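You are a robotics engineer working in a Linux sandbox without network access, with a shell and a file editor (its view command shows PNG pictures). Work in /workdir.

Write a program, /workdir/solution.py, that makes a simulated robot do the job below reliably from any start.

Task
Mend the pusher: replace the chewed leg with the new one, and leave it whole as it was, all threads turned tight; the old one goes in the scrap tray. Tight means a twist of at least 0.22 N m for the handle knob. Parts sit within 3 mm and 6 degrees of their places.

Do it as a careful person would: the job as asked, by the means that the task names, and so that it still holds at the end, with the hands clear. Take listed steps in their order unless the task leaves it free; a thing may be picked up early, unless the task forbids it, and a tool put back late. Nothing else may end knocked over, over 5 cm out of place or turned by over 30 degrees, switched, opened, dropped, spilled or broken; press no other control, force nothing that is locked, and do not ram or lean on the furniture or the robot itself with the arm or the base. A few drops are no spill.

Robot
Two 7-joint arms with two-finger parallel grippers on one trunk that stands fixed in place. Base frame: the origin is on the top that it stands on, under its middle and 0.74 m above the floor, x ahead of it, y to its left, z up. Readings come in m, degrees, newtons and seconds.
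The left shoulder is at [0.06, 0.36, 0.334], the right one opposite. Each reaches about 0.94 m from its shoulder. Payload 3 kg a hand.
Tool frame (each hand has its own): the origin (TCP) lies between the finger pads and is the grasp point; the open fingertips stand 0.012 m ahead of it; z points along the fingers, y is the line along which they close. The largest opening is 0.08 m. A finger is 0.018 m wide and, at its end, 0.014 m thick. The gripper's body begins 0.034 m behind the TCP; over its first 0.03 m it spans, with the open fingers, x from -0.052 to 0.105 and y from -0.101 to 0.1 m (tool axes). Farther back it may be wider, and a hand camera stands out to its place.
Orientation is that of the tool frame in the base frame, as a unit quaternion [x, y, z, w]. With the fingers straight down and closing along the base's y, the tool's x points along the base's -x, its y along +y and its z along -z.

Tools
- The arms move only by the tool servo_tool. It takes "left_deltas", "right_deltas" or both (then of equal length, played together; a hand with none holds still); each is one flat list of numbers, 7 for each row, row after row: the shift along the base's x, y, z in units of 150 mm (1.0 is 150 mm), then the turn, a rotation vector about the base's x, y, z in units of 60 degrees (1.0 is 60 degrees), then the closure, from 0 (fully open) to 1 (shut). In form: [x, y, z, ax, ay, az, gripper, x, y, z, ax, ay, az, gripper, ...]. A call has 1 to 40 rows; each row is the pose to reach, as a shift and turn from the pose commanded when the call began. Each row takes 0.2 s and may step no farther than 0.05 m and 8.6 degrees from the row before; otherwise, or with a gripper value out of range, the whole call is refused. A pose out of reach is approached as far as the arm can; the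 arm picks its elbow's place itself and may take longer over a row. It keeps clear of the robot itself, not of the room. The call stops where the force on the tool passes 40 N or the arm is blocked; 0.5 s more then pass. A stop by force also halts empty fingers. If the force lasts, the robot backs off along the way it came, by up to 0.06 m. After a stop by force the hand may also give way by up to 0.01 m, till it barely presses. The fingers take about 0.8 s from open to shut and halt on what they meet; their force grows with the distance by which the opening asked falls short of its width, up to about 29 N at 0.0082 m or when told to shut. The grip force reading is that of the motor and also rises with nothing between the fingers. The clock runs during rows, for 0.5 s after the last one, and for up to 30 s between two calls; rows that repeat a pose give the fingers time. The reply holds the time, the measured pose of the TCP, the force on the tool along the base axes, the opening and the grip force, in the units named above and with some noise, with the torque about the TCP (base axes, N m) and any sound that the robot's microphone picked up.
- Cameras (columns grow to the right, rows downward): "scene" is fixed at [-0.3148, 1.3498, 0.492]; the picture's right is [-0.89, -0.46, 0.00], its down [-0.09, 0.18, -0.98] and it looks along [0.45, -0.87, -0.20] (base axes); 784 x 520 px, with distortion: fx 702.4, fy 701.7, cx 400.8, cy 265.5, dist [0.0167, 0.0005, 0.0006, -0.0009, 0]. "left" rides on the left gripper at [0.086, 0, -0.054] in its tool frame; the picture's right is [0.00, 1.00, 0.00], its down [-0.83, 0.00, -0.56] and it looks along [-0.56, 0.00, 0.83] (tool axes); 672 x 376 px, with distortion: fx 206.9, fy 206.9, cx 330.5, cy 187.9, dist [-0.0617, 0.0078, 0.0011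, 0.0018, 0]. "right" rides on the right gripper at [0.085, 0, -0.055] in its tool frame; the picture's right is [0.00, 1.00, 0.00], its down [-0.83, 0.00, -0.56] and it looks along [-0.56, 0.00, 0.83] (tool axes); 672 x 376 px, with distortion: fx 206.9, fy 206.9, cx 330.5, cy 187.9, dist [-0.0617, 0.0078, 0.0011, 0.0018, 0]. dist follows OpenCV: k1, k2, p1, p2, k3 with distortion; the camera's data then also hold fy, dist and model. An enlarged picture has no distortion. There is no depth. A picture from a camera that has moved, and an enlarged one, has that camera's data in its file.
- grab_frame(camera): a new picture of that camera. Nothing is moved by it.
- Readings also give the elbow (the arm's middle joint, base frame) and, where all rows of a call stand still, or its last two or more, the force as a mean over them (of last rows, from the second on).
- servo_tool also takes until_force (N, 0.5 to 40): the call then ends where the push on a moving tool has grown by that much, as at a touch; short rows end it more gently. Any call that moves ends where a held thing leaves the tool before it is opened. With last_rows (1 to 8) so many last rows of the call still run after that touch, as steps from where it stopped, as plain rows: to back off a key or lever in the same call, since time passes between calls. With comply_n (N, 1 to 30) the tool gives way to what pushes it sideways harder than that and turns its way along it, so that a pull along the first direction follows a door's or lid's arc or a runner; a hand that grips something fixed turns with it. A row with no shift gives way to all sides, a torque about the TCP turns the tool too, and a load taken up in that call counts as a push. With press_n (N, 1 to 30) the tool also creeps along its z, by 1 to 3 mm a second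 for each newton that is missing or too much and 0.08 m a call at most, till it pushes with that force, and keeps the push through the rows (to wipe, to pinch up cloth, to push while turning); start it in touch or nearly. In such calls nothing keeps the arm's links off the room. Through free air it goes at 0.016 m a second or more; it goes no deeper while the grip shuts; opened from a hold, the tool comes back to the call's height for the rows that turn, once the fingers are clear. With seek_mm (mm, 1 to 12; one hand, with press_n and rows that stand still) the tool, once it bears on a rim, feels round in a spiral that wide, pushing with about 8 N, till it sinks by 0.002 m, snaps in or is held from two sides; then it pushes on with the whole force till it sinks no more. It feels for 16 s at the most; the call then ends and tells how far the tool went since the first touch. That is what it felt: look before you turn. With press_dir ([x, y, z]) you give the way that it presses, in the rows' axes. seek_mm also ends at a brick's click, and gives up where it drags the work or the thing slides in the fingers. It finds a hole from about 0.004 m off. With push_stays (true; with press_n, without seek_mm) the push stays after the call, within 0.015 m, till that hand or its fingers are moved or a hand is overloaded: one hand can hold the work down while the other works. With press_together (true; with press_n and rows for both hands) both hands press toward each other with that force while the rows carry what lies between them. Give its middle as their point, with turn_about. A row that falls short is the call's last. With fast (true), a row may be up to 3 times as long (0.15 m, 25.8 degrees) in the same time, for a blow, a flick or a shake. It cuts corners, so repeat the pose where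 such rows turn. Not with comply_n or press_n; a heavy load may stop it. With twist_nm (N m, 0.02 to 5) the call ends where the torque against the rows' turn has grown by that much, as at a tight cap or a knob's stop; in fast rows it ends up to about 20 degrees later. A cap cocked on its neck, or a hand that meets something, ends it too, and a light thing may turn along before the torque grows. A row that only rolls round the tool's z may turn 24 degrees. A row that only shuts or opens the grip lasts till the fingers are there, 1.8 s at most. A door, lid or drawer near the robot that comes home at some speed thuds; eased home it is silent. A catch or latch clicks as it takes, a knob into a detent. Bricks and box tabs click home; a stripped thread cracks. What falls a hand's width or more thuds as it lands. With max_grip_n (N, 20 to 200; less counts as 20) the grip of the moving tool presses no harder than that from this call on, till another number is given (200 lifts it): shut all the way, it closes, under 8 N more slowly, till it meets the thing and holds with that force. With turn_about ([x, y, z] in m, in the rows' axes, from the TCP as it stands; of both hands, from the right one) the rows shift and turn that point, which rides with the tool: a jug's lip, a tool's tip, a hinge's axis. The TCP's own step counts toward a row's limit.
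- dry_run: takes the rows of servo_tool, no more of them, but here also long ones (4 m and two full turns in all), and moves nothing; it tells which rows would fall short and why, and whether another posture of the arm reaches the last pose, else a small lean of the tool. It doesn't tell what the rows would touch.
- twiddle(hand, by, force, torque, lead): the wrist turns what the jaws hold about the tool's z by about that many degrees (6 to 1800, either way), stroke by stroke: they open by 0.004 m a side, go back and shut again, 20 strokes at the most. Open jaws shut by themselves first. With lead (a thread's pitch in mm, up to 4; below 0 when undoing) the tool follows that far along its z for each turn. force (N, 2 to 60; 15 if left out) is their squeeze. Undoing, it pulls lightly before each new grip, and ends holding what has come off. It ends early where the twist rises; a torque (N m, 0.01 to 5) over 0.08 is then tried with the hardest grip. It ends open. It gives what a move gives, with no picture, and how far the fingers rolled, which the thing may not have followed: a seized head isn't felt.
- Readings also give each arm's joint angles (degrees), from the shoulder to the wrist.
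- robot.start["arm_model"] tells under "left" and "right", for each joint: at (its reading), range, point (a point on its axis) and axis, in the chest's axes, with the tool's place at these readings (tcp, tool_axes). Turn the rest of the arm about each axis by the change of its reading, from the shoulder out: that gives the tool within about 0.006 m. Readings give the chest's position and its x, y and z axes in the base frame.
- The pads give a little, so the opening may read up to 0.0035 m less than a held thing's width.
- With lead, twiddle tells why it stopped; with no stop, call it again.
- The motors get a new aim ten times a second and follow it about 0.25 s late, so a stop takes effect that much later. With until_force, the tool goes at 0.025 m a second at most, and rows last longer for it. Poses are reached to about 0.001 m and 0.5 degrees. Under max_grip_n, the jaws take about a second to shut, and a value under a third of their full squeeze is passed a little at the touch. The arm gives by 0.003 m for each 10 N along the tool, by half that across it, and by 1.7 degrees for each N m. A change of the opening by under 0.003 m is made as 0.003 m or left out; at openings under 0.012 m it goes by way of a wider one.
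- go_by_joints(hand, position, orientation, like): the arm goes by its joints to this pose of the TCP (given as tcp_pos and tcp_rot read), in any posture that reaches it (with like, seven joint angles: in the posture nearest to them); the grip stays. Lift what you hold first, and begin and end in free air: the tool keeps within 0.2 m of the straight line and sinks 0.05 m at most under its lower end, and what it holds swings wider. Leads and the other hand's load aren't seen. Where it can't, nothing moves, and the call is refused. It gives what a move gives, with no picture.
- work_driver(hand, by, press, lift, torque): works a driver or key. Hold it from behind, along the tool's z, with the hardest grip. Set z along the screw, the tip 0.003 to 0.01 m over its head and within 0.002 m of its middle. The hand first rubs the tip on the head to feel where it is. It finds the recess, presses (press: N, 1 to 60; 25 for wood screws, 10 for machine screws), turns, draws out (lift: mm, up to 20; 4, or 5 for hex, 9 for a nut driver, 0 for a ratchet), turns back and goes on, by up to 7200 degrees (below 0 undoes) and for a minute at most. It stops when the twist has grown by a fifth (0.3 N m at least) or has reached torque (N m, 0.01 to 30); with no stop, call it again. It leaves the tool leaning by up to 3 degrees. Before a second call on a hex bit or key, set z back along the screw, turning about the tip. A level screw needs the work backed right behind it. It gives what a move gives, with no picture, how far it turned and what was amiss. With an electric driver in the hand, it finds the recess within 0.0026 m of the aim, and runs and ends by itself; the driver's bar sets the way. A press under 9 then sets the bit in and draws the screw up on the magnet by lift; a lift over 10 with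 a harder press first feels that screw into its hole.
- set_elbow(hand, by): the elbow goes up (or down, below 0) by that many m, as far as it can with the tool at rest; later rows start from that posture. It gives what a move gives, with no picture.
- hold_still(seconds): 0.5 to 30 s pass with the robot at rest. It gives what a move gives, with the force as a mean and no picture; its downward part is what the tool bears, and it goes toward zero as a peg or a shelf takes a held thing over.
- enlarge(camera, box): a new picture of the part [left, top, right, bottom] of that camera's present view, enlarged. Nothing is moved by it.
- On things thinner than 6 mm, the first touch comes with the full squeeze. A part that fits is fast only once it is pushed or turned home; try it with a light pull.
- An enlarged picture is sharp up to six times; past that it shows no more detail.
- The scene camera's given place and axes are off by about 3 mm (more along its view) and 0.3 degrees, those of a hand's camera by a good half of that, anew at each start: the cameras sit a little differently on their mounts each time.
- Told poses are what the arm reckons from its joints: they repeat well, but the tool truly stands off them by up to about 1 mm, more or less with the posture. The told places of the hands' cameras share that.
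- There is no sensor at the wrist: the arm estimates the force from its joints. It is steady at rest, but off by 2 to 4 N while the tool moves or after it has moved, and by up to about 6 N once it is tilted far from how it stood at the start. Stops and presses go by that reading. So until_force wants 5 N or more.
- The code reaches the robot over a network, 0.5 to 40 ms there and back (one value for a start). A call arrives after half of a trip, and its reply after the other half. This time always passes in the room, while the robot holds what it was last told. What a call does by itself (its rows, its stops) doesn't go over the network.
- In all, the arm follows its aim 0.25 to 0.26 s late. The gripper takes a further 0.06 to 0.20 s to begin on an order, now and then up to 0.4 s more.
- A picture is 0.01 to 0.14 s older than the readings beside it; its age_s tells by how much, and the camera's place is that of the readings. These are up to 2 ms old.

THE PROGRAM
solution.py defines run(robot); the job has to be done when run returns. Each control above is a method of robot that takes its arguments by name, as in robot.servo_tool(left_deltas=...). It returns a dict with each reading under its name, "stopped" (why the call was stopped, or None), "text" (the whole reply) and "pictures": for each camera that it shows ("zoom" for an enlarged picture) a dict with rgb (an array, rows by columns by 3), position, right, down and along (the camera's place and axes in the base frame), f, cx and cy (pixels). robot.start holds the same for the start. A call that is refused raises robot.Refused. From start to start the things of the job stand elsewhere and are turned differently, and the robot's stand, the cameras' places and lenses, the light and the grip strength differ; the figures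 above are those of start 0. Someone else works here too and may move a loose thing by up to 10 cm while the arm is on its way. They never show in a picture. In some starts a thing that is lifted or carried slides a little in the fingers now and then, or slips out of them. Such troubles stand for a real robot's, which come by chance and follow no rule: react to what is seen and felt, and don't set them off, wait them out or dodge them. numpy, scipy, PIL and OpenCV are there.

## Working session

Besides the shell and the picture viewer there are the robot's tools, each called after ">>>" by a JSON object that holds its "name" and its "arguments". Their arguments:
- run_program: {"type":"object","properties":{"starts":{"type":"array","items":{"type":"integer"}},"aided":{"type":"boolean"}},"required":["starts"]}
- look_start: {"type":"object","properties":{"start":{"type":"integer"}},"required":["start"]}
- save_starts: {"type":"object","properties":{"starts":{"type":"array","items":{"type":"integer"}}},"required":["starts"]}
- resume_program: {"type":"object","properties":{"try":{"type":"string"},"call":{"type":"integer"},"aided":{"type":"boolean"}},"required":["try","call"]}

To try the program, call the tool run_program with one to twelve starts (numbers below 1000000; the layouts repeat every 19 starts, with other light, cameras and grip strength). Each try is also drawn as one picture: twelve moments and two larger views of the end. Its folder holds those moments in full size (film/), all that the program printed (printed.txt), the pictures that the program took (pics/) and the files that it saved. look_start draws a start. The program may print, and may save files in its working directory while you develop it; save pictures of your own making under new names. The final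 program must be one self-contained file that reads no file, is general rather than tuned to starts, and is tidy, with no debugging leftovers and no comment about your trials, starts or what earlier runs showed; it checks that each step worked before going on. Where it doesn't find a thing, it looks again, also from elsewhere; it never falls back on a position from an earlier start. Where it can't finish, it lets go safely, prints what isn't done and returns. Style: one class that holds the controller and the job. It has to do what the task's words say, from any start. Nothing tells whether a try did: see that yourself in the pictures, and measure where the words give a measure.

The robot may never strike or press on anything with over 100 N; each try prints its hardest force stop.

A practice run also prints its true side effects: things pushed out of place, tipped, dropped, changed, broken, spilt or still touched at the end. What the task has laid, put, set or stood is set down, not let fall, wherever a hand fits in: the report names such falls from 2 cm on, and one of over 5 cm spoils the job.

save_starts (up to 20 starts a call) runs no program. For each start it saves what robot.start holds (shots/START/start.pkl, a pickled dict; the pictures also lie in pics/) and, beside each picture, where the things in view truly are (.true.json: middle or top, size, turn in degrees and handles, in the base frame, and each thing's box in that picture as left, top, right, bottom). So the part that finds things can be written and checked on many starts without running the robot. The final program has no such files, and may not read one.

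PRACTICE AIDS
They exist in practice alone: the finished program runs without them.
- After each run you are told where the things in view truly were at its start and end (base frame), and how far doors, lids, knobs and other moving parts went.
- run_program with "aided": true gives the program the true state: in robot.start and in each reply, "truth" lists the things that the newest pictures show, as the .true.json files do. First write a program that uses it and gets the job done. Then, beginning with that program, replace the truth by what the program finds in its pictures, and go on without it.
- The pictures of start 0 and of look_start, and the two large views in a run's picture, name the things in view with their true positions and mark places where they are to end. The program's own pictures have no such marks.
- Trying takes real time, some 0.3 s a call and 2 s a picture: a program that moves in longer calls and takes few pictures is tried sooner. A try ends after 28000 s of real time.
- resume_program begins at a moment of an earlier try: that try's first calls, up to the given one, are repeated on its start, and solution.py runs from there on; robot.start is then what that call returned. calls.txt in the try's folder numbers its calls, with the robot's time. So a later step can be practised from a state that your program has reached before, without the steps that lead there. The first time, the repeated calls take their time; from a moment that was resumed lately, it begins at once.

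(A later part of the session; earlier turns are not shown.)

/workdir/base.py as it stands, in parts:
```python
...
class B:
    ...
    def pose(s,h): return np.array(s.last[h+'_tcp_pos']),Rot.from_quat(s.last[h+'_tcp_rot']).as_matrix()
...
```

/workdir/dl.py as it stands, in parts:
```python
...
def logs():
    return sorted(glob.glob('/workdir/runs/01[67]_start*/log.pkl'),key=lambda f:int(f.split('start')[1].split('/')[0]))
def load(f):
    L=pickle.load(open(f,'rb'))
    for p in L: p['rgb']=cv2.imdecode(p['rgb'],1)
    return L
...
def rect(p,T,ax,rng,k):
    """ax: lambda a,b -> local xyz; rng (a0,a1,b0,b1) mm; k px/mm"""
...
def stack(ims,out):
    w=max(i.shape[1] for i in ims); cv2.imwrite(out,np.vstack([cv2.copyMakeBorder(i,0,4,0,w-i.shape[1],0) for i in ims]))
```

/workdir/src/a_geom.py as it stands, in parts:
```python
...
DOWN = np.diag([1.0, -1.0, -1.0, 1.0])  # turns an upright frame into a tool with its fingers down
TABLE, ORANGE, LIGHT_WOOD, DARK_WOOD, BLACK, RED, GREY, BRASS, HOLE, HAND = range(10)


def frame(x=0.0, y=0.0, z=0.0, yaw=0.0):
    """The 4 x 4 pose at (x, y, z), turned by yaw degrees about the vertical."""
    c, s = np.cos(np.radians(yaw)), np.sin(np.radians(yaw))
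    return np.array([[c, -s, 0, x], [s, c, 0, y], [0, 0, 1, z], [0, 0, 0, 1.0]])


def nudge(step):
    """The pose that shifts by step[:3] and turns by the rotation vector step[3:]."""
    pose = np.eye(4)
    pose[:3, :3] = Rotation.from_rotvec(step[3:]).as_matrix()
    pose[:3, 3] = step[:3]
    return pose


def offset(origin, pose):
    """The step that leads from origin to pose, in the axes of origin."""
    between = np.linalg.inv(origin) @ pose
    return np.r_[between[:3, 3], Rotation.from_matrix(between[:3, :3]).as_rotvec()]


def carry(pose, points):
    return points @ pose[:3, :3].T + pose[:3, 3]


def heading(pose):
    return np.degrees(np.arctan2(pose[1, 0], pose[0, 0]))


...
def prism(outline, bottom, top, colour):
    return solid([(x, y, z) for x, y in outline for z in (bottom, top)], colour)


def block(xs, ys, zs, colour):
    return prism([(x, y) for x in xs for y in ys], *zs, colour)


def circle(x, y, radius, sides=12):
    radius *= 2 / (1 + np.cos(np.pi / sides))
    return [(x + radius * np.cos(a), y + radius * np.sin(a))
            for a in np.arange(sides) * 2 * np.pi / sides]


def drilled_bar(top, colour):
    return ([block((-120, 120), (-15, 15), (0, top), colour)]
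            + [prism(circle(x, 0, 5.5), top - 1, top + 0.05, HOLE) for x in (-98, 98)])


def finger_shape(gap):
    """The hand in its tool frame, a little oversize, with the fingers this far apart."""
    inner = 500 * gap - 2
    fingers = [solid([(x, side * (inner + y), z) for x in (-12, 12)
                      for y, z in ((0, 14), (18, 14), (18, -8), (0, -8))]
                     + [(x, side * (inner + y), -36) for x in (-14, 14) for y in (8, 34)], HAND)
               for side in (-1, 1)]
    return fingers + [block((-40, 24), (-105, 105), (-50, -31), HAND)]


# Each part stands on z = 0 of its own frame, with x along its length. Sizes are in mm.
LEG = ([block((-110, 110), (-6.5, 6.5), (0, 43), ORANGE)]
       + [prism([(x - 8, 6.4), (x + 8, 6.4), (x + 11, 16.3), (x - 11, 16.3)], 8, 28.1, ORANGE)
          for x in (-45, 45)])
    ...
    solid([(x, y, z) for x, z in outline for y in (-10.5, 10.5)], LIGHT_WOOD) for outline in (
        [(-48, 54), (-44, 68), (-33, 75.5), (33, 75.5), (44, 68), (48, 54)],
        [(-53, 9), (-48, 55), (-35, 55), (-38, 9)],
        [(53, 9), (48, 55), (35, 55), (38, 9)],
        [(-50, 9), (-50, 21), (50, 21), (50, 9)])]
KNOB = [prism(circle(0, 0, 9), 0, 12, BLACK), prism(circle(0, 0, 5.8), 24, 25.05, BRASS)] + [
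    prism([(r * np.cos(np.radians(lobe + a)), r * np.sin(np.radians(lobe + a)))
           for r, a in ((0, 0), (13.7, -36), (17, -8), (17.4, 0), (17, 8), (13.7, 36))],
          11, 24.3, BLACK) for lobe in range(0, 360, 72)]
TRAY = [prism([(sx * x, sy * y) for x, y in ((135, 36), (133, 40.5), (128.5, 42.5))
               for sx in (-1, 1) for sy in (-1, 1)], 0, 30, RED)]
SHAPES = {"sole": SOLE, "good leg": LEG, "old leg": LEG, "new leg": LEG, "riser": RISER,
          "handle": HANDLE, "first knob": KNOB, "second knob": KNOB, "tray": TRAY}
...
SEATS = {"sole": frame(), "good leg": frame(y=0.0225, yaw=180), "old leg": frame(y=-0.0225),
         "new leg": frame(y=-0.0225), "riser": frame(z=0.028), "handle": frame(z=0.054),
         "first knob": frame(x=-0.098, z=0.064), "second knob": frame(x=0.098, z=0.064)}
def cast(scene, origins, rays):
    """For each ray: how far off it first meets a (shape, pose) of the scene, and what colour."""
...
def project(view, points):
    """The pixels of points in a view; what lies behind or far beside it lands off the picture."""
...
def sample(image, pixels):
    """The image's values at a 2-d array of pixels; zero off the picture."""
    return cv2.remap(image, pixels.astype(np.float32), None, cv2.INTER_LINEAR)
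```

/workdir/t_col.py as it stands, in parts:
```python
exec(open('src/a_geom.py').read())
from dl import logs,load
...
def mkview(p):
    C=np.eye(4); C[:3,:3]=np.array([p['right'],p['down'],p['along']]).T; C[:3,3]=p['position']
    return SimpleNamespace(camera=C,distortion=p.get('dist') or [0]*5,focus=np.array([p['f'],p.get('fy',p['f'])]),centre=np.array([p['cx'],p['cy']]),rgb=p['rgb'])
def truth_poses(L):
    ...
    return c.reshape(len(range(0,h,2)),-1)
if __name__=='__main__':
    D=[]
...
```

```bash
cd /workdir && sed -i "s/distortion=p.get('dist') or \[0\]\*5/distortion=p.get('dist',np.zeros(5))/" t_col.py && time python t_col.py && cat > t_plot.py <<'E'
import pickle,numpy as np,cv2
D=pickle.load(open('tmp/col.pkl','rb'))
col={0:(0,200,200),1:(0,128,255),2:(0,255,0),3:(255,0,255),4:(255,255,255),5:(0,0,255),'hand':(255,255,0)}
def feat(x): 
    l=np.log(x+8); return np.c_[l[:,0]-l[:,1],l[:,1]-l[:,2],l[:,0]]
ims=[]
for mode in (0,1):
  row=[]
  for (i,j,ri,rj) in ((0,1,(-0.5,1.5),(-0.6,1.4)),(0,2,(-0.5,1.5),(-2.2,0.6))):
    im=np.zeros((500,700,3),np.float32)
    for c in col:
        H=np.zeros((500,700))
        for f,tag,h,d in D:
            if len(d[0])<200 or len(d[c])==0: continue
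            ref=np.median(feat(d[0]),0) if mode else np.array([0.2,0.3,5])
            F=feat(d[c])-ref
            H+=np.histogram2d(F[:,j],F[:,i],bins=(500,700),range=(rj,ri))[0]/max(len(F),100)
        H=cv2.GaussianBlur(H,(0,0),2); im+=np.clip(H/np.percentile(H[H>H.max()*0.01],90),0,1)[...,None]**0.7*np.array(col[c])
    im=np.clip(im,0,255).astype(np.uint8)[::-1].copy()
    for t in np.arange(-2,1.6,0.2):
        x=int((t-ri[0])/(ri[1]-ri[0])*700); y=500-int((t-rj[0])/(rj[1]-rj[0])*500)
        cv2.putText(im,'%.1f'%t,(x-10,495),0,0.35,(200,200,200)); cv2.putText(im,'%.1f'%t,(0,y+3),0,0.35,(200,200,200))
    row.append(im)
  ims.append(np.hstack(row))
cv2.imwrite('tmp/m.png',np.vstack(ims))
last=None
for f,tag,h,d in D:
    if (f,h)!=last and len(d[0])>200: print(f[-16:-8],h[0],np.median(feat(d[0]),0).round(2),np.median(feat(d['hand']),0).round(2),end=' | ' if h=='left' else '\n')
    last=(f,h)
E
python t_plot.py | head -24
```

```text
_start19 l [0.19 0.29 5.02] [0.05 0.05 5.26] | _start19 r [0.2  0.3  5.15] [0.1  0.09 5.08]
_start19 l [0.2  0.3  4.88] [0.11 0.1  5.04] | _start20 l [0.2  0.27 4.88] [0.06 0.04 5.09] | _start20 r [0.16 0.25 4.78] [0.01 0.01 4.96]
_start21 l [0.22 0.27 5.13] [0.09 0.05 5.26] | _start21 r [0.26 0.27 5.1 ] [0.12 0.03 5.26]
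_start21 l [0.24 0.27 5.  ] [0.18 0.11 4.96] | _start22 l [0.18 0.28 5.06] [0.06 0.06 5.17] | _start22 r [0.16 0.28 5.17] [0.03 0.04 5.23]
_start22 l [0.2  0.28 4.93] [0.14 0.14 4.98] | _start23 l [0.21 0.26 4.84] [0.08 0.04 4.96] | _start23 r [0.18 0.27 4.83] [0.04 0.04 4.93]
_start24 l [0.21 0.24 5.05] [0.07 0.02 5.15] | _start24 r [0.17 0.24 4.89] [0.04 0.02 5.06]
_start24 l [0.21 0.24 5.01] [0.15 0.08 4.91] | _start25 l [0.17 0.25 4.75] [0.03 0.02 4.88] | _start25 r [0.17 0.24 5.02] [0.03 0.01 5.  ]
_start25 l [0.16 0.24 4.86] [0.08 0.07 4.71] | _start26 l [0.17 0.26 4.9 ] [0.03 0.03 5.02] | _start26 r [0.19 0.3  4.95] [0.07 0.08 5.04]
_start27 l [0.22 0.31 4.93] [0.08 0.09 5.15] | _start27 r [0.19 0.31 4.98] [0.05 0.08 5.06]
_start27 l [0.21 0.31 4.96] [0.14 0.14 4.86] | _start28 l [0.13 0.26 5.  ] [0.03 0.04 5.09] | _start28 r [0.18 0.28 5.26] [0.07 0.05 5.2 ]
_start28 l [0.14 0.26 4.83] [0.07 0.08 4.78] | _start29 l [0.21 0.33 5.04] [0.12 0.14 5.08] | _start29 r [0.26 0.36 5.03] [0.12 0.12 5.16]
_start29 l [0.22 0.35 4.89] [0.14 0.16 4.94] | _start30 l [0.17 0.27 4.76] [0.04 0.04 4.97] | _start30 r [0.17 0.26 5.12] [0.04 0.04 5.24]
_start30 l [0.17 0.26 4.74] [0.11 0.1  4.64] | _start32 l [0.22 0.34 5.07] [0.13 0.15 5.1 ] | _start32 r [0.22 0.35 5.23] [0.12 0.12 5.29]
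_start32 l [0.21 0.34 5.09] [0.18 0.19 4.94] | _start34 l [0.13 0.22 4.86] [-0.01 -0.01  4.97] | _start34 r [0.18 0.23 5.11] [0.08 0.03 5.18]
_start34 l [0.12 0.21 4.95] [0.05 0.05 4.8 ] | _start35 l [0.18 0.32 5.07] [0.07 0.09 5.1 ] | _start35 r [0.16 0.29 5.21] [0.05 0.07 5.22]
_start35 l [0.17 0.31 5.2 ] [0.11 0.15 4.96] | _start36 l [0.15 0.26 5.06] [0.03 0.02 5.12] | _start36 r [0.16 0.25 5.07] [0.03 0.01 5.15]
real	1m15.099s
user	2m24.331s
sys	0m1.920s
```

View /workdir/tmp/m.png

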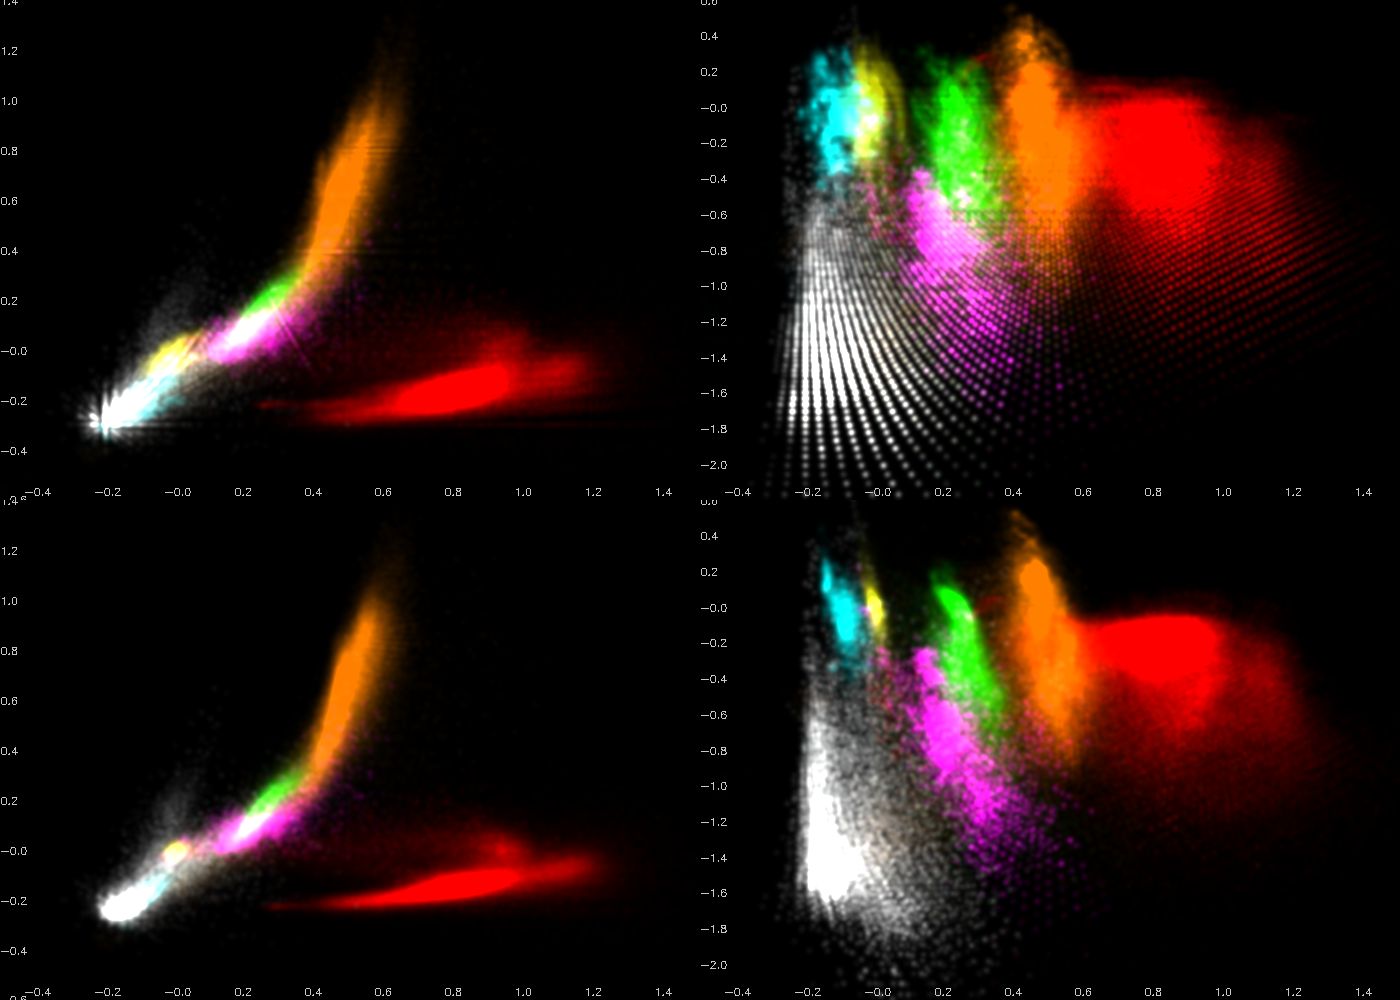

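```bash
cd /workdir && python - <<'E'
s=open('src/a_geom.py').read()
s=s.replace('''TABLE, ORANGE, LIGHT_WOOD, DARK_WOOD, BLACK, RED, GREY, BRASS, HOLE, HAND = range(10)
''','''
# Colours, as bounds on log(red / green), log(green / blue) and log(red), all less the table's.
TABLE, ORANGE, LIGHT_WOOD, DARK_WOOD, BLACK, RED, GREY, BRASS, HOLE = range(9)
COLOURS = np.array([
    [(-0.06, -0.10, -1.3), (0.09, 0.14, 9.0)],
    [(0.33, 0.22, -1.4), (0.80, 9.00, 9.0)],
    [(0.13, -0.06, -0.9), (0.42, 0.36, 9.0)],
    [(0.04, -0.22, -1.7), (0.45, 0.20, -0.25)],
    [(-9.00, -9.00, -9.0), (0.08, 0.02, -0.6)],
    [(0.42, -9.00, -9.0), (9.00, 0.08, 9.0)],
    [(-9.00, -9.00, -0.9), (0.02, -0.10, 9.0)],
    [(-0.14, 0.05, -0.9), (0.25, 9.00, 9.0)],
    [(-9.00, -9.00, -9.0), (9.00, 9.00, -1.1)]], np.float32)
COLOUR_FADE = np.array([0.06, 0.1, 0.3], np.float32)
''')
s=s.replace('''for y in (8, 34)], HAND)''','''for y in (8, 34)], GREY)''').replace("(-50, -31), HAND)","(-50, -31), GREY)")
s=s.replace('''LEG = ([block((-110, 110), (-6.5, 6.5), (0, 43), ORANGE)]''','''LEG = ([block((-110, 110), (-6.5, 6.5), (2, 43), ORANGE),
        block((-110, 110), (-6.5, 6.5), (0, 2), BLACK)]''')
open('src/a_geom.py','w').write(s)
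E
cat > src/b_vision.py <<'E'

def log_colour(rgb):
    red, green, blue = np.moveaxis(np.log(rgb + 8), -1, 0)
    return np.stack([red - green, green - blue, red], axis=-1)


def likeness(view, rgb, colour):
    """How well, from 0 to 1, colours out of a view match a material."""
    shade = log_colour(rgb) - view.table
    inside = np.minimum(shade - COLOURS[colour, 0], COLOURS[colour, 1] - shade)
    return np.clip(0.5 + inside / COLOUR_FADE, 0, 1).min(axis=-1)


def make_view(picture, tool, gap, mount):
    """A hand camera's picture with its corrected pose, the table's colour and the hand masked."""
    camera = np.eye(4)
    camera[:3] = np.transpose([picture[key] for key in ("right", "down", "along", "position")])
    rgb = cv2.GaussianBlur(picture["rgb"].astype(np.float32), (0, 0), 0.6)
    shade = log_colour(rgb[::2, ::2]).reshape(-1, 3)
    table = np.array([0.19, 0.28, 5.0])
    for spread in ((0.13, 0.14, 0.8), (0.05, 0.07, 0.8)):
        near = (abs(shade - table) < spread).all(axis=1)
        table = np.median(shade[near], axis=0) if near.any() else table
    view = SimpleNamespace(camera=camera @ mount, rgb=rgb, table=table,
                           distortion=picture.get("dist", np.zeros(5)),
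                           focus=np.array([picture["f"], picture.get("fy", picture["f"])]),
                           centre=np.array([picture["cx"], picture["cy"]]),
                           clear=np.ones(rgb.shape[:2], np.float32))
    for piece in finger_shape(gap):
        outline = project(view, carry(tool, np.vstack([piece.corners, piece.spots])))
        cv2.fillConvexPoly(view.clear, cv2.convexHull(outline.astype(np.int32)), 0)
    return view


def evidence(views, points, colour):
    """For each view and each point of a grid: its likeness to a material, and if it is seen."""
    pixels = [project(view, points) for view in views]
    return (np.array([likeness(view, sample(view.rgb, at), colour)
                      for view, at in zip(views, pixels)]),
            np.array([sample(view.clear, at) > 0.99 for view, at in zip(views, pixels)]))


def top_view(scene, xs, ys):
    """The height and the colour of a scene seen from straight above, indexed [x, y]."""
    above = np.stack(np.meshgrid(xs, ys, [1.0], indexing="ij"), axis=-1).reshape(-1, 3)
    depth, colour = cast(scene, above, np.tile([0.0, 0.0, -1.0], (len(above), 1)))
    return np.maximum(1 - depth, 0).reshape(len(xs), -1), colour.reshape(len(xs), -1)


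def search(views, scene, low, high, yaws, count):
    """The likeliest places of a scene on the table between two corners, by its top faces."""
    cell = 0.003
    span = cell * np.arange(-52, 53)
    height, colour = top_view(scene, span, span)
    level = np.round(height / 0.012)
    xs, ys = (np.arange(a - 0.15, b + 0.15, cell) for a, b in zip(low, high))
    layers = []
    for tint, step in sorted(set(zip(colour[height > 0], level[height > 0]))):
        face = (colour == tint) & (level == step)
        if tint != TABLE and face.sum() > 30:
            rim = ndimage.binary_dilation(face, iterations=4) & (colour != tint)
            grid = np.stack(np.meshgrid(xs, ys, [height[face].mean()], indexing="ij"), axis=-1)
            match, seen = evidence(views, grid[:, :, 0], tint)
            layers.append((np.float32(face / face.sum() - rim / rim.sum()),
                           np.float32((match * seen).sum(0) / np.maximum(seen.sum(0), 1))))
    scores = np.zeros((len(yaws), len(xs), len(ys)), np.float32)
    for score, yaw in zip(scores, yaws):
        turn = cv2.getRotationMatrix2D((52, 52), yaw, 1)
        for stencil, match in layers:
            score += cv2.filter2D(match, -1, cv2.warpAffine(stencil, turn, stencil.shape))
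    scores = scores[:, 50:-50, 50:-50]
    places = []
    for _ in range(count):
        k, i, j = np.unravel_index(scores.argmax(), scores.shape)
        places.append(frame(xs[50 + i], ys[50 + j], 0, yaws[k]))
        scores[:, max(i - 6, 0):i + 7, max(j - 6, 0):j + 7] = -1
    return places


def model_edges(view, moving, others):
    """Spots on the moving shapes' edges where the view should show a change of colour."""
    pieces = [(piece, pose) for shape, pose in moving for piece in shape]
    spots = np.vstack([carry(pose, piece.spots) for piece, pose in pieces])
    ways = np.vstack([piece.ways @ pose[:3, :3].T for piece, pose in pieces])
    own = np.concatenate([np.full(len(piece.spots), piece.colour) for piece, _ in pieces])
    eye = view.camera[:3, 3]
    rays = spots - eye
    across = np.cross(rays, ways)
    distance = np.linalg.norm(rays, axis=1)
    keep = ((sample(view.clear, project(view, spots)[None])[0] > 0.99)
            & (np.linalg.norm(across, axis=1) > 0.3 * distance))
    keep[keep] = cast(moving + others, eye, rays[keep])[0] > 1 - 0.0007 / distance[keep]
    spots, ways, own, rays, across = (a[keep] for a in (spots, ways, own, rays, across))
    across *= (distance[keep] / view.focus[0] / np.linalg.norm(across, axis=1))[:, None]
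    far_a, a, b, far_b = (cast(moving + others, eye, rays + side * across)[1]
                          for side in (-1.8, -0.4, 0.4, 1.8))
    keep = (a != b) & (a == far_a) & (b == far_b) & ((a == own) | (b == own))
    return spots[keep], ways[keep], across[keep], a[keep], b[keep]


def measure_edges(view, moving, others, reach):
    """Seek each model edge in the picture, up to reach pixels across it.

    Gives the spots, the pixels that each moves across its edge per metre, the pixels by which
    the picture's edge lies off, and how clear that edge is, from 0 to 1.
    """
    spots, ways, across, before, after = model_edges(view, moving, others)
    if not len(spots):
        return np.zeros((0, 3)), np.zeros((0, 3)), np.zeros(0), np.zeros(0)
    pixels = project(view, spots)
    slope = np.stack([(project(view, spots + 1e-5 * axis) - pixels) / 1e-5
                      for axis in np.eye(3)], axis=-1)
    normal = np.einsum("nij,nj->ni", slope, ways)[:, ::-1] * [1, -1]
    normal /= np.linalg.norm(normal, axis=1, keepdims=True)
    normal *= np.sign(np.einsum("ni,nij,nj->n", normal, slope, across))[:, None]
    steps = np.arange(-reach - 3, reach + 3.1, 0.5)
    line = pixels[:, None] + steps[:, None] * normal[:, None]
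    rgb = sample(view.rgb, line)
    lean = likeness(view, rgb, after[:, None]) - likeness(view, rgb, before[:, None])
    jump = ndimage.correlate1d(lean, np.array([-1, -1, -1, -1, 0, 1, 1, 1, 1]) / 8, axis=1)
    change = np.linalg.norm(ndimage.correlate1d(np.log(rgb + 8), [-1, 0, 0, 0, 1], axis=1), axis=2)
    hidden = ndimage.minimum_filter1d(sample(view.clear, line), 7, axis=1) < 0.99
    merit = (jump + 0.5 * np.minimum(change, 0.5) - 0.2 * abs(steps) / reach - 9 * hidden)[:, 6:-6]
    rows, best = np.arange(len(spots))[:, None], merit.argmax(axis=1) + 6
    around = rgb[rows, best[:, None] + np.arange(-4, 5)]
    contrast = around[:, -1] - around[:, 0]
    share = (np.einsum("nkc,nc->nk", around - around[:, :1], contrast)
             / ((contrast ** 2).sum(axis=1, keepdims=True) + 1e-3))
    miss = steps[best] + 2.25 - 0.5 * share.clip(0, 1).sum(axis=1)
    strength = np.clip(2.5 * jump[rows[:, 0], best], 0, 1)
    shown = ~hidden[:, len(steps) // 2]
    pull = np.einsum("ni,nij->nj", normal, slope)
    return spots[shown], pull[shown], miss[shown], strength[shown]


def motion_rows(spots, pull, pose):
    """How the spots move across their edges for a step in the axes of pose."""
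    return np.hstack([pull @ pose[:3, :3], np.cross(spots - pose[:3, 3], pull) @ pose[:3, :3]])


def fit(views, scene, others, pose, slack, reaches, mount_slack=(1e-9,) * 6):
    """Move a scene from pose, as far as the slack of each axis allows, onto its pictured edges.

    Gives the pose, the share of edges found in the worst seen direction, and the correction
    of the camera's mount.
    """
    spread = np.r_[slack, mount_slack]
    step = np.zeros(12)
    for reach in reaches:
        here, mount = pose @ nudge(step[:6]), nudge(step[6:])
        moving = [(shape, here @ seat) for shape, seat in scene]
        rows, misses, strengths = [], [], []
        for view in views:
            view = SimpleNamespace(**{**vars(view), "camera": view.camera @ mount})
            spots, pull, miss, strength = measure_edges(view, moving, others, reach)
            rows.append(np.hstack([motion_rows(spots, pull, here),
                                   -motion_rows(spots, pull, view.camera)]) * spread)
            misses.append(miss)
            strengths.append(strength)
        rows, miss, strength = np.vstack(rows), np.concatenate(misses), np.concatenate(strengths)
        change = np.zeros(12)
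        for scale in np.geomspace(reach, max(0.5, reach / 6), 6):
            weight = 0.5 * strength / (1 + ((miss - rows @ change) / scale) ** 2)
            change = np.linalg.solve((rows.T * weight) @ rows + np.eye(12),
                                     (rows.T * weight) @ miss - step / spread)
        step += change * spread
    found = (strength > 0.5) & (abs(miss - rows @ change) < 1.2)
    telling = (rows[:, :2] / spread[:2]) ** 2
    telling /= telling.sum(axis=1, keepdims=True) + 1e-9
    support = ((found @ telling ** 2) / ((telling ** 2).sum(axis=0) + 1)).min()
    return pose @ nudge(step[:6]), support, nudge(step[6:])

E
cat > vl.py <<'E'
import os; os.environ['OMP_NUM_THREADS']='1'; os.environ['OPENBLAS_NUM_THREADS']='1'
exec(open('/workdir/src/a_geom.py').read()+open('/workdir/src/b_vision.py').read())
from dl import logs,load,pic,rect,stack
import time,sys
def truth_poses(L):
    T={}
    for p in L:
        for t in p['truth']: T[t['name'],tuple(t.get('centre',()))]=t
    g=lambda n:[t for k,t in T.items() if k[0]==n]
    s=g('pusher sole')[-1]; S=frame(*s['centre'][:2],0,s['yaw'])
    P={n:S@SEATS[n] for n in SEATS if n!='new leg'}
    l=max(g('leg'),key=lambda t:np.linalg.norm(t['centre'][:2]-S[:2,3])); P['new leg']=frame(*l['centre'][:2],0,l['yaw'])@frame(y=-0.005)
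    t=g('scrap tray')[-1]; P['tray']=frame(*t['centre'][:2],0,t['yaw'])
    return P
def V(p,mount=np.eye(4)): return make_view(p,p['tool'],p['gap'],mount)
def err(A,B,sym=360):
    o=offset(A,B); return '[%5.1f %5.1f %5.1f %5.1f]'%(*(o[:3]*1000),(heading(B)-heading(A)+sym/2)%sym-sym/2)
def overlay(view,moving,others=[],reach=3,k=2,crop=None):
    im=cv2.resize(view.rgb[...,::-1].astype(np.uint8),None,fx=k,fy=k,interpolation=cv2.INTER_CUBIC)
    im[cv2.resize(view.clear,None,fx=k,fy=k)<0.5]//=2
    sp,pull,miss,st=measure_edges(view,moving,others,reach); px=(project(view,sp)+0.5)*k-0.5
    for p,m,s in zip(px,miss,st): cv2.circle(im,(int(round(p[0]*4)),int(round(p[1]*4))),4,(0,255,0) if s>0.5 and abs(m)<1.2 else (255,0,255) if s>0.5 else (255,80,0),-1,cv2.LINE_AA,2)
    if crop and len(px):
        c=((px.min(0)+px.max(0))/2).astype(int); return cv2.getRectSubPix(im,crop,(float(c[0]),float(c[1])))
    return im
ON=[0.02,0.02,0.0008,0.002,0.002,0.3]
PUSHER=[(SHAPES[n],SEATS[n]) for n in SEATS if n!='new leg']
E
cat > t1.py <<'E'
from vl import *
for f in logs():
    L=load(f); P=truth_poses(L); S=[V(p) for i,p in enumerate(L[:6]) if i%3]
    out=f[-10:-8]; known=[]
    for name,scene,sym in (('sole',PUSHER,180),('tray',[(TRAY,frame())],180),('new leg',[(LEG,frame())],360)):
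        t=time.time(); C=search(S,scene,(-0.05,-0.5),(0.6,0.4),np.arange(0,180,5),3); t1=time.time()-t
        R=[fit(S,scene,known,c,ON,(6,3,2))[:2] for c in C]
        if name=='new leg': R=[r if np.linalg.norm((r[0]-known[0][1])[:2,3])>0.06 else (r[0],-r[1]) for r in R]
        b=max(R,key=lambda r:r[1]); known+=[(s,b[0]@q) for s,q in scene]
        out+=' %s %s %s'%(name[:4],err(P[name],b[0],180),np.round([r[1] for r in R],2))
    print(out,'%.1f %.1f'%(t1,time.time()-t-t1),flush=True)
E
python t1.py
```

```text
19 sole [  0.0   2.1   0.1  -0.1] [0.58 0.05 0.02] tray [ -0.9   2.7  -2.4   0.1] [0.85 0.8  0.81] new  [  0.6  -1.3  -0.4  -0.0] [0.79 0.03 0.29] 0.4 0.5
20 sole [  0.1  -3.2  -3.5  -0.3] [0.59 0.47 0.05] tray [  2.9  -2.3  -3.4   0.3] [0.83 0.8  0.83] new  [279.0 234.0   0.1  81.1] [-0.58 -0.57 -0.03] 0.4 0.5
21 sole [  1.9  -0.2   1.5  -0.0] [0.66 0.1  0.04] tray [  1.9   1.9  -1.3   0.2] [0.82 0.71 0.81] new  [  1.5  -0.4   0.7   0.5] [0.32 0.75 0.02] 0.4 0.5
22 sole [ -0.2   2.0  -0.7   0.3] [0.55 0.02 0.04] tray [  2.7  -0.5  -2.6   0.8] [0.72 0.12 0.72] new  [  0.8   2.2  -0.3   0.2] [0.52 0.07 0.04] 0.4 0.5
23 sole [ -1.3   1.6   0.3   0.3] [0.59 0.03 0.04] tray [ -0.7   0.4  -1.2   0.2] [0.74 0.73 0.75] new  [  0.1  -2.1  -1.3   0.3] [0.67 0.05 0.08] 0.4 0.5
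24 sole [ -0.7  -0.5  -0.5   0.1] [0.69 0.05 0.04] tray [  0.1   0.8  -2.0   0.1] [0.87 0.88 0.87] new  [  1.0  -0.3  -2.1  -0.1] [ 0.09 -0.75  0.78] 0.4 0.4
25 sole [  1.1   2.2  -3.1  -0.1] [0.41 0.04 0.03] tray [  1.5   2.0  -0.5   0.6] [0.59 0.55 0.59] new  [ -3.1   2.4  -0.7   0.2] [0.52 0.07 0.32] 0.4 0.5
26 sole [ -1.6  -1.5  -3.5  -0.2] [0.46 0.03 0.04] tray [  3.6  -3.3  -2.4   0.5] [0.5  0.52 0.53] new  [ 62.5   1.9  -0.6   8.2] [ 0.06 -0.08  0.  ] 0.4 0.4
27 sole [  0.5   0.2   0.4   0.6] [0.58 0.14 0.11] tray [  0.5   3.0  -2.4   0.0] [0.79 0.74 0.84] new  [ -0.8   3.0  -0.4   0.5] [0.61 0.09 0.6 ] 0.4 0.5
28 sole [  0.2   1.5   2.0   0.8] [0.55 0.04 0.07] tray [ -1.2   1.1  -0.1   0.2] [0.79 0.77 0.09] new  [ -0.4  -0.9   1.1   0.3] [0.9  0.88 0.06] 0.4 0.5
29 sole [ -0.7   1.1  -1.8  -0.1] [0.62 0.14 0.13] tray [ -4.0   1.3   1.7  -0.3] [0.65 0.66 0.76] new  [ -1.6   0.9  -0.4   0.2] [0.8  0.06 0.81] 0.4 0.5
30 sole [ -0.4   0.4   0.1  -0.3] [0.66 0.09 0.11] tray [  0.2   2.3  -1.6   0.3] [0.89 0.89 0.89] new  [ -0.1   0.5  -1.3   0.2] [0.74 0.07 0.03] 0.4 0.5
32 sole [ -1.8   0.8  -3.4  -0.4] [0.54 0.05 0.07] tray [ -1.9  -0.7  -1.5  -0.4] [0.58 0.57 0.57] new  [  2.4  -1.6  -1.9  -0.2] [0.6  0.63 0.03] 0.4 0.5
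34 sole [ -0.1   1.4  -0.9   0.2] [0.62 0.02 0.04] tray [ -0.6   2.6  -3.4  -0.5] [0.66 0.83 0.63] new  [-124.9 120.8  -0.1  88.2] [-0.07 -0.68 -0.61] 0.4 0.5
35 sole [ -0.7  -1.4  -2.0   0.5] [0.64 0.12 0.22] tray [  0.2  -0.6  -2.1   0.4] [0.96 0.63 0.96] new  [  0.7  -0.1   0.7  -0.1] [ 0.97 -0.96 -0.82] 0.4 0.4
36 sole [  0.6  -0.5  -4.2  -0.6] [0.69 0.06 0.12] tray [  0.8  -1.5  -2.3  -0.5] [0.84 0.13 0.8 ] new  [  1.1   1.8  -1.6  -0.5] [0.67 0.73 0.13] 0.4 0.5
```

```bash
cd /workdir && cat > t2.py <<'E'
from vl import *
ims=[]
MS=[0.0015]*3+[0.003]*3
for f in logs():
    L=load(f); P=truth_poses(L); C=[p for p in L if p['tag']=='cal']
    if C[0]['tool'][2,3]>0.21: continue
    Vs=[V(p) for p in C]
    T,s,M=fit(Vs,PUSHER,[],P['sole'],ON,(6,3,2,2),MS); 
    mt=(C[0]['tool'][:3,:3].T@Vs[0].camera[:3,:3])@M[:3,3]
    out=f[-10:-8]+' %s %.2f mount(tool) %s rot %s |'%(err(P['sole'],T),s,(mt*1000).round(1),np.degrees(offset(np.eye(4),M)[3:]).round(2))
    for p in C+[p for p in L if p['tag']=='knob']:
        v=V(p,M); T1,s1,_=fit([v],PUSHER,[],T,ON,(4,2,2)); out+=' '+err(T,T1)[1:-7].replace('  ',' ')+';'
    print(out,flush=True)
    if f[-10:-8] in('19','24','25'):
        for p in C[:2]: ims.append(overlay(V(p,M),[(s,T@q) for s,q in PUSHER],k=2,crop=(560,520)))
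cv2.imwrite('tmp/m.png',np.vstack([np.hstack(ims[i::2]) for i in (0,1)]))
E
python t2.py
```

```text
19 [ -0.9  -0.4   0.3  -0.0] 0.76 mount(tool) [-1.3  0.1  0.8] rot [-0.02  0.13  0.09] |  -0.3 -0.1  0.0;  0.3 -0.1 -0.2;  0.0  0.2 -0.0;  -0.1  0.4  0.4;
21 [  0.1   0.5  -0.5  -0.1] 0.69 mount(tool) [-0.4  0.8 -1.9] rot [-0.06 -0.01 -0.02] |  -0.1 -0.0  0.1;  0.1 -0.0 -0.1;  -0.2  0.2 -0.6;  -0.7  0.3  0.8;
22 [  0.7  -0.4   0.4  -0.6] 0.76 mount(tool) [-3.5 -0.9  1.4] rot [-0.06  0.01  0.03] |  -0.1 -0.0  0.0;  -0.0  0.1  0.4;  0.1 -0.0  0.1;  0.3 -0.3  0.3;
23 [ -0.2  -0.1  -0.5   0.2] 0.73 mount(tool) [ 0.7  1.5 -1.8] rot [0.11 0.16 0.07] |  -0.0 -0.0  0.0;  -0.0 -0.0  0.0;  0.1 -0.0 -0.1;  -0.4  0.0  0.6;
24 [  0.1  -0.8  -0.4   0.1] 0.74 mount(tool) [ 2.  -0.7 -1.4] rot [-0.06  0.02  0.03] |  -0.1 -0.1 -0.3;  0.0 -0.0  0.1;  0.1 -0.0 -0.0;  -0.1  0.2  0.6;  -0.6  0.2 -0.2;
25 [  0.5   0.3  -0.6   0.0] 0.74 mount(tool) [ 2.7  0.  -2. ] rot [0.06 0.11 0.08] |  0.1  0.1  0.1;  0.2 -0.1  0.1;  -0.4  0.1  0.1;  0.9 -0.1  0.5;
26 [  0.2   0.3   0.1  -0.4] 0.75 mount(tool) [-2.4  1.2  0.6] rot [-0.1  -0.03 -0.05] |  0.1 -0.1  0.3;  0.1  0.1  0.0;  -0.1 -0.0 -0.0;  0.5 -0.7  0.6;
27 [ -0.9  -1.1  -0.3   0.5] 0.70 mount(tool) [-0.  -1.  -1.2] rot [0.04 0.08 0.08] |  0.2  0.1  0.0;  -0.1 -0.3 -0.3;  -0.1  0.1 -0.1;  1.4  0.4  0.3;  -0.4 -0.7  1.6;
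29 [  0.5  -0.2  -0.4  -0.3] 0.69 mount(tool) [-1.2  0.  -1.5] rot [ 0.03 -0.01 -0.  ] |  0.0  0.0  1.2;  0.0 -0.1 -0.1;  0.1  0.1 -0.4;  -0.2 -0.5  0.7;  -0.1  0.3 -0.1;
30 [ -0.6   0.2  -0.0  -0.3] 0.71 mount(tool) [ 0.   1.1 -0.2] rot [-0.08  0.05  0.01] |  -0.1 -0.4  0.3;  0.3  0.1  0.0;  -0.3  0.1  0.2;  -0.4  0.3  0.9;  -0.3  0.1  0.4;
32 [ -0.2  -0.3   0.6  -0.5] 0.70 mount(tool) [-2.6  1.5  2.1] rot [-0.04  0.15  0.07] |  0.3 -0.0 -0.1;  -0.1 -0.3  0.5;  -0.2  0.2 -0.2;  0.3 -0.3  0.8;
35 [  0.2  -1.4   0.1   0.3] 0.77 mount(tool) [-0.7  0.5  0.2] rot [-0.04  0.07  0.04] |  -0.1 -0.0  0.2;  -0.0  0.1  0.1;  0.2  0.0 -0.3;  0.2 -0.2  0.0;
36 [ -0.1   1.0  -0.6  -0.0] 0.76 mount(tool) [-0.2  0.5 -2.3] rot [0.05 0.1  0.06] |  -0.1 -0.1 -0.1;  0.1 -0.0 -0.0;  -0.1  0.1  0.1;  0.3 -0.1  0.2;  -0.5 -0.7  0.3;
```

View /workdir/tmp/m.png

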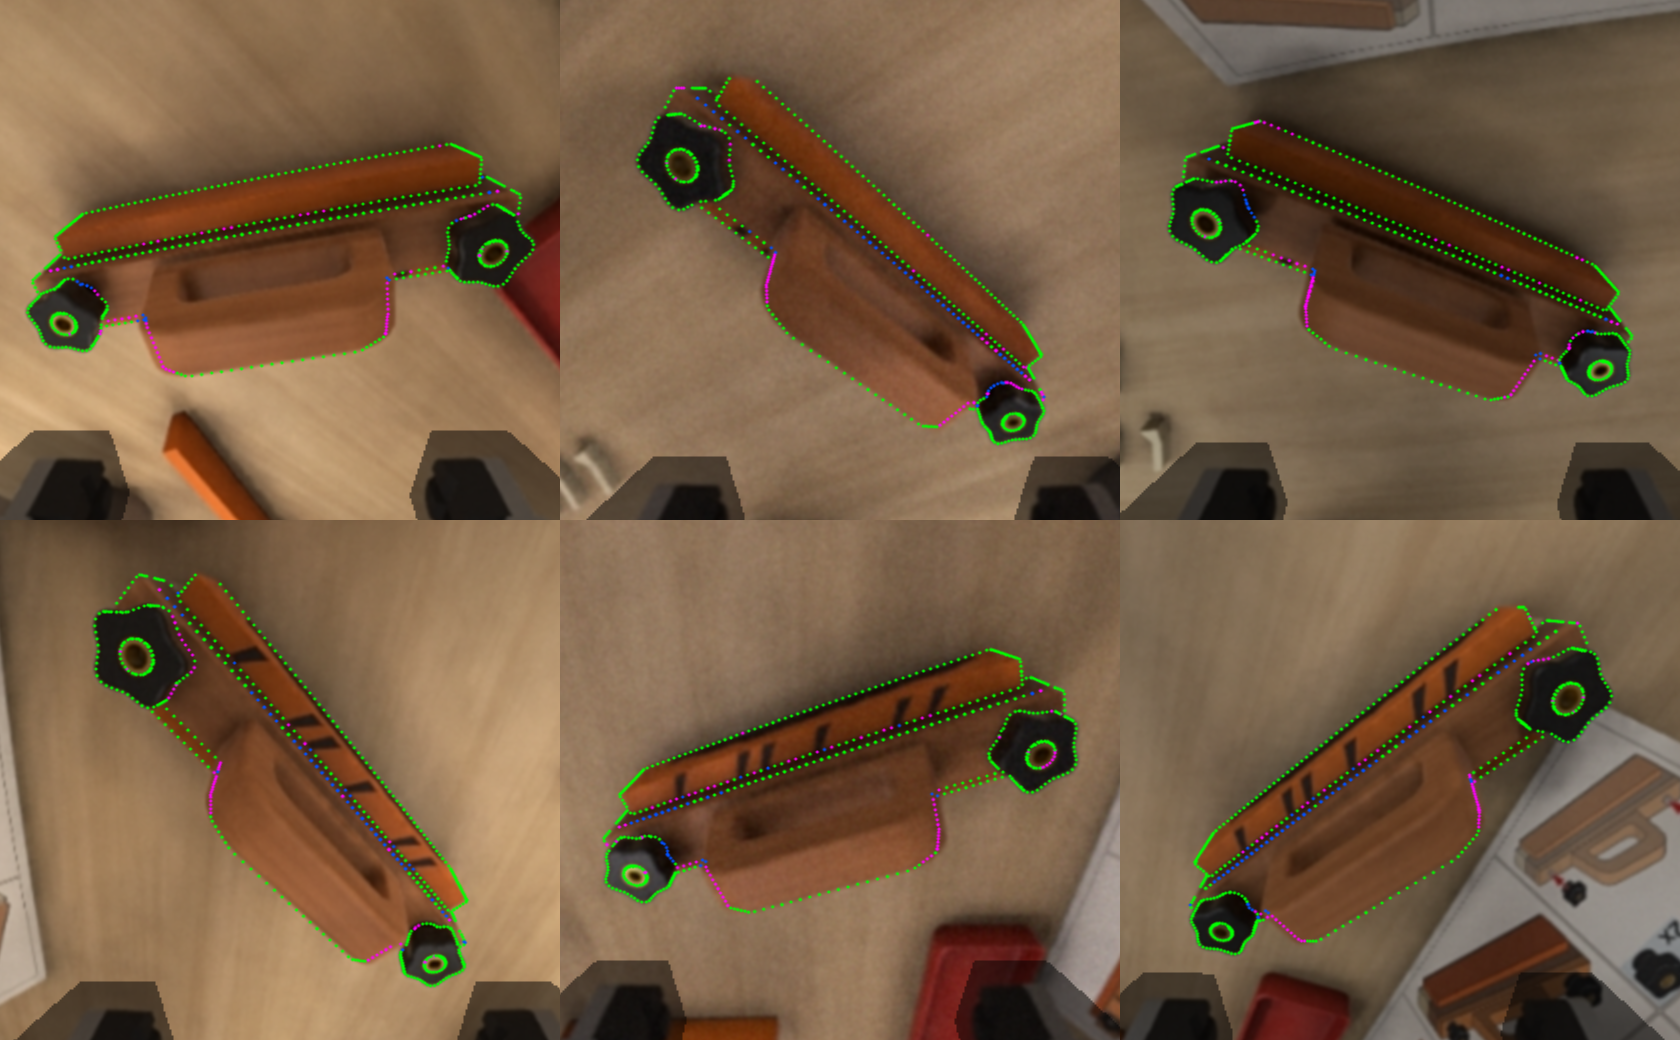

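```bash
cd /workdir && cat > t3.py <<'E'
from vl import *
import collections
MS=[0.0015]*3+[0.003]*3
G=collections.defaultdict(list)
def gather(v,parts,G,reach=4):
    mv=[(SHAPES[n],T) for n,T in parts.items()]
    sp,ways,across,a,b=model_edges(v,mv,[]); sp2,pull,miss,st=measure_edges(v,mv,[],reach)
    idx={tuple(s.round(7)):i for i,s in enumerate(sp)}; look={}
    for n,T in parts.items():
        for k,pc in enumerate(SHAPES[n]):
            for s,w,q in zip(carry(T,pc.spots),pc.ways,pc.spots): look[tuple(s.round(7))]=(n,k,pc.colour,w,q)
    for s,p,m,t in zip(sp2,pull,miss,st):
        if t<0.6: continue
        key=tuple(s.round(7)); i=idx[key]; n,k,c,w,q=look[key]; out=m/np.linalg.norm(p)*(1 if a[i]==c else -1)*1000
        q=np.abs(q*1000); nm=n.split()[-1]
        if nm=='knob': e=('knob',min(k,2),round(np.hypot(*q[:2])/1.5)*1.5 if k>1 else 0,round(q[2]) if abs(w[2])<0.5 else 'v')
        elif c==HOLE or c==GREY: e=(nm,k and 1,round(q[2]) if abs(w[2])<0.5 else 'v')
        else:
            j=np.argmax(abs(w)); r=[int(round(x/(1 if abs(w[j])>0.999 else 4))*(1 if abs(w[j])>0.999 else 4)) for x in q]; r[j]='-'; e=(nm,*r,int(b[i] if a[i]==c else a[i]))
        G[e].append(out)
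def show(G,n=60):
    o=['%s n%d %.2f~%.2f'%(' '.join(map(str,e)),len(G[e]),np.median(G[e]),np.subtract(*np.percentile(G[e],[75,25]))) for e in sorted(G,key=str) if len(G[e])>n]
    for i in range(0,len(o),4): print(' | '.join(x.ljust(36) for x in o[i:i+4]))
if __name__=='__main__':
  for f in logs():
    L=load(f); P=truth_poses(L); C=[p for p in L if p['tag']=='cal']
    if C[0]['tool'][2,3]>0.21: continue
    T,s,M=fit([V(p) for p in C],PUSHER,[],P['sole'],ON,(6,3,2,2),MS)
    for p in C+[p for p in L if p['tag']=='knob']:
        v=V(p,M); T1=fit([v],PUSHER,[],T,ON,(3,2))[0]
        gather(v,{n:T1@SEATS[n] for n in SEATS if n!='new leg'},G)
  show(G)
E
python t3.py
```

```text
handle - 10 76 0 n630 -0.18~0.28     | handle - 12 68 0 n131 0.81~0.64      | handle - 12 72 0 n201 0.49~0.46      | handle - 12 76 0 n70 -0.18~0.24     
handle - 15 0 3 n2294 -0.05~0.44     | handle - 15 10 1 n1168 0.09~0.88     | handle 120 - 0 3 n300 -0.00~0.29     | handle 120 - 10 0 n239 -0.55~0.36   
handle 120 15 - 0 n176 -0.62~0.43    | handle 120 15 - 1 n144 0.03~0.34     | handle 44 - 68 0 n279 2.19~0.69      | handle 44 - 68 4 n77 2.41~1.01      
handle 44 12 - 0 n149 0.88~1.36      | handle 44 12 - 1 n61 0.46~1.99       | handle 48 - 55 0 n81 2.85~0.64       | handle 48 12 - 0 n221 1.64~0.83     
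handle 48 12 - 1 n325 0.62~0.60      | handle 52 12 - 1 n75 1.65~1.08       | knob 0 0 0 n232 1.07~0.95            | knob 1 0 v n619 0.53~0.62           
knob 1 0 24 n1109 0.17~0.39          | knob 1 0 25 n1929 0.50~0.41          | knob 2 13.5 11 n244 -0.13~1.57       | knob 2 13.5 24 n494 0.08~0.23       
knob 2 15.0 11 n578 -0.02~1.05       | knob 2 15.0 24 n1005 0.14~0.27       | knob 2 16.5 v n959 -0.03~0.55        | knob 2 16.5 11 n637 -0.07~0.77      
knob 2 16.5 24 n1132 0.02~0.32       | knob 2 18.0 v n457 -0.01~0.58        | knob 2 6.0 24 n152 -1.34~0.67        | leg - 6 2 1 n1751 0.05~0.55         
leg - 6 43 0 n3020 0.11~0.21         | leg - 6 43 3 n1596 -0.49~0.65        | leg 110 - 43 0 n514 -0.21~0.30       | leg 110 6 - 0 n1388 0.00~0.18       
riser 120 - 0 0 n216 -0.21~0.29      | riser 120 15 - 0 n353 -0.48~0.23     | riser 120 15 - 1 n290 0.19~0.41      | sole 120 - 28 3 n234 0.22~0.31      
```

```bash
cd /workdir && python - <<'E'
s=open('src/a_geom.py').read()
s=s.replace("block((-120, 120), (-15, 15), (0, top), colour)","block((-119.7, 119.7), (-15, 15), (0, top), colour)")
s=s.replace('''        [(-48, 54), (-44, 68), (-33, 75.5), (33, 75.5), (44, 68), (48, 54)],
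        [(-53, 9), (-48, 55), (-35, 55), (-38, 9)],
        [(53, 9), (48, 55), (35, 55), (38, 9)],''','''        [(-50.5, 54), (-46, 68), (-34, 75.5), (34, 75.5), (46, 68), (50.5, 54)],
        [(-54, 9), (-50.5, 55), (-35, 55), (-38, 9)],
        [(54, 9), (50.5, 55), (35, 55), (38, 9)],''')
s=s.replace("prism(circle(0, 0, 9), 0, 12, BLACK), prism(circle(0, 0, 5.8), 24, 25.05, BRASS)","prism(circle(0, 0, 10.3), 0, 12, BLACK), prism(circle(0, 0, 6.1), 24.5, 25, BRASS)")
s=s.replace("((0, 0), (13.7, -36)","((6, -36), (6, 36), (13.7, -36)").replace("prism([(r * np.cos(np.radians(lobe + a))","prism([(r * np.cos(np.radians(lobe + a))")
s=s.replace("((6, -36), (6, 36), (13.7, -36)","((0, 0), (13.7, -36)")
open('src/a_geom.py','w').write(s)
E
python - <<'E'
from vl import *
L=load('runs/016_start19/log.pkl'); L2=load('runs/016_start21/log.pkl')
ims=[]
for p,z in ((L[-1],0.0),(L[-1],0.1),(L[4],0.1),(L[1],0.1),(L[4],0.0)):
    ims.append(rect(p,np.eye(4),lambda a,b:(a,b,z*1000),(-110,110,-110,110),1.5))
cv2.imwrite('tmp/m.png',np.hstack(ims))
E
cat runs/014_start14/calls.txt | head -5 | cut -c1-400; grep -h -i "short" runs/014_start14/printed.txt | head -3 | cut -c1-500
```

```text
1 1.4 s servo_tool
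2 3.9 s servo_tool
3 4.0 s dry_run
4 4.0 s dry_run
5 4.0 s dry_run
('L', 0.28, -45) 1.0s left hand would fall short: row 5, 6, 7, 8, 9, 10, 11, 12 (row 5: joint 2, 7 at its end (1 is at the shoulder); short by 0.007 m and 35.0 degrees; another posture of the arm reaches the last pose)
('L', 0.24, 135) 0.3s left hand would fall short: row 6, 7, 8, 9, 10, 11, 12 (row 6: joint 2, 4 at its end (1 is at the shoulder); short by 0.011 m and 2.0 degrees; another posture of the arm reaches the last pose)
('L', 0.24, -45) 0.8s left hand would fall short: row 5, 6, 7, 8, 9, 10, 11, 12 (row 5: joint 2, 4, 7 at its end (1 is at the shoulder); short by 0.006 m and 37.0 degrees; another posture of the arm reaches the last pose)
```

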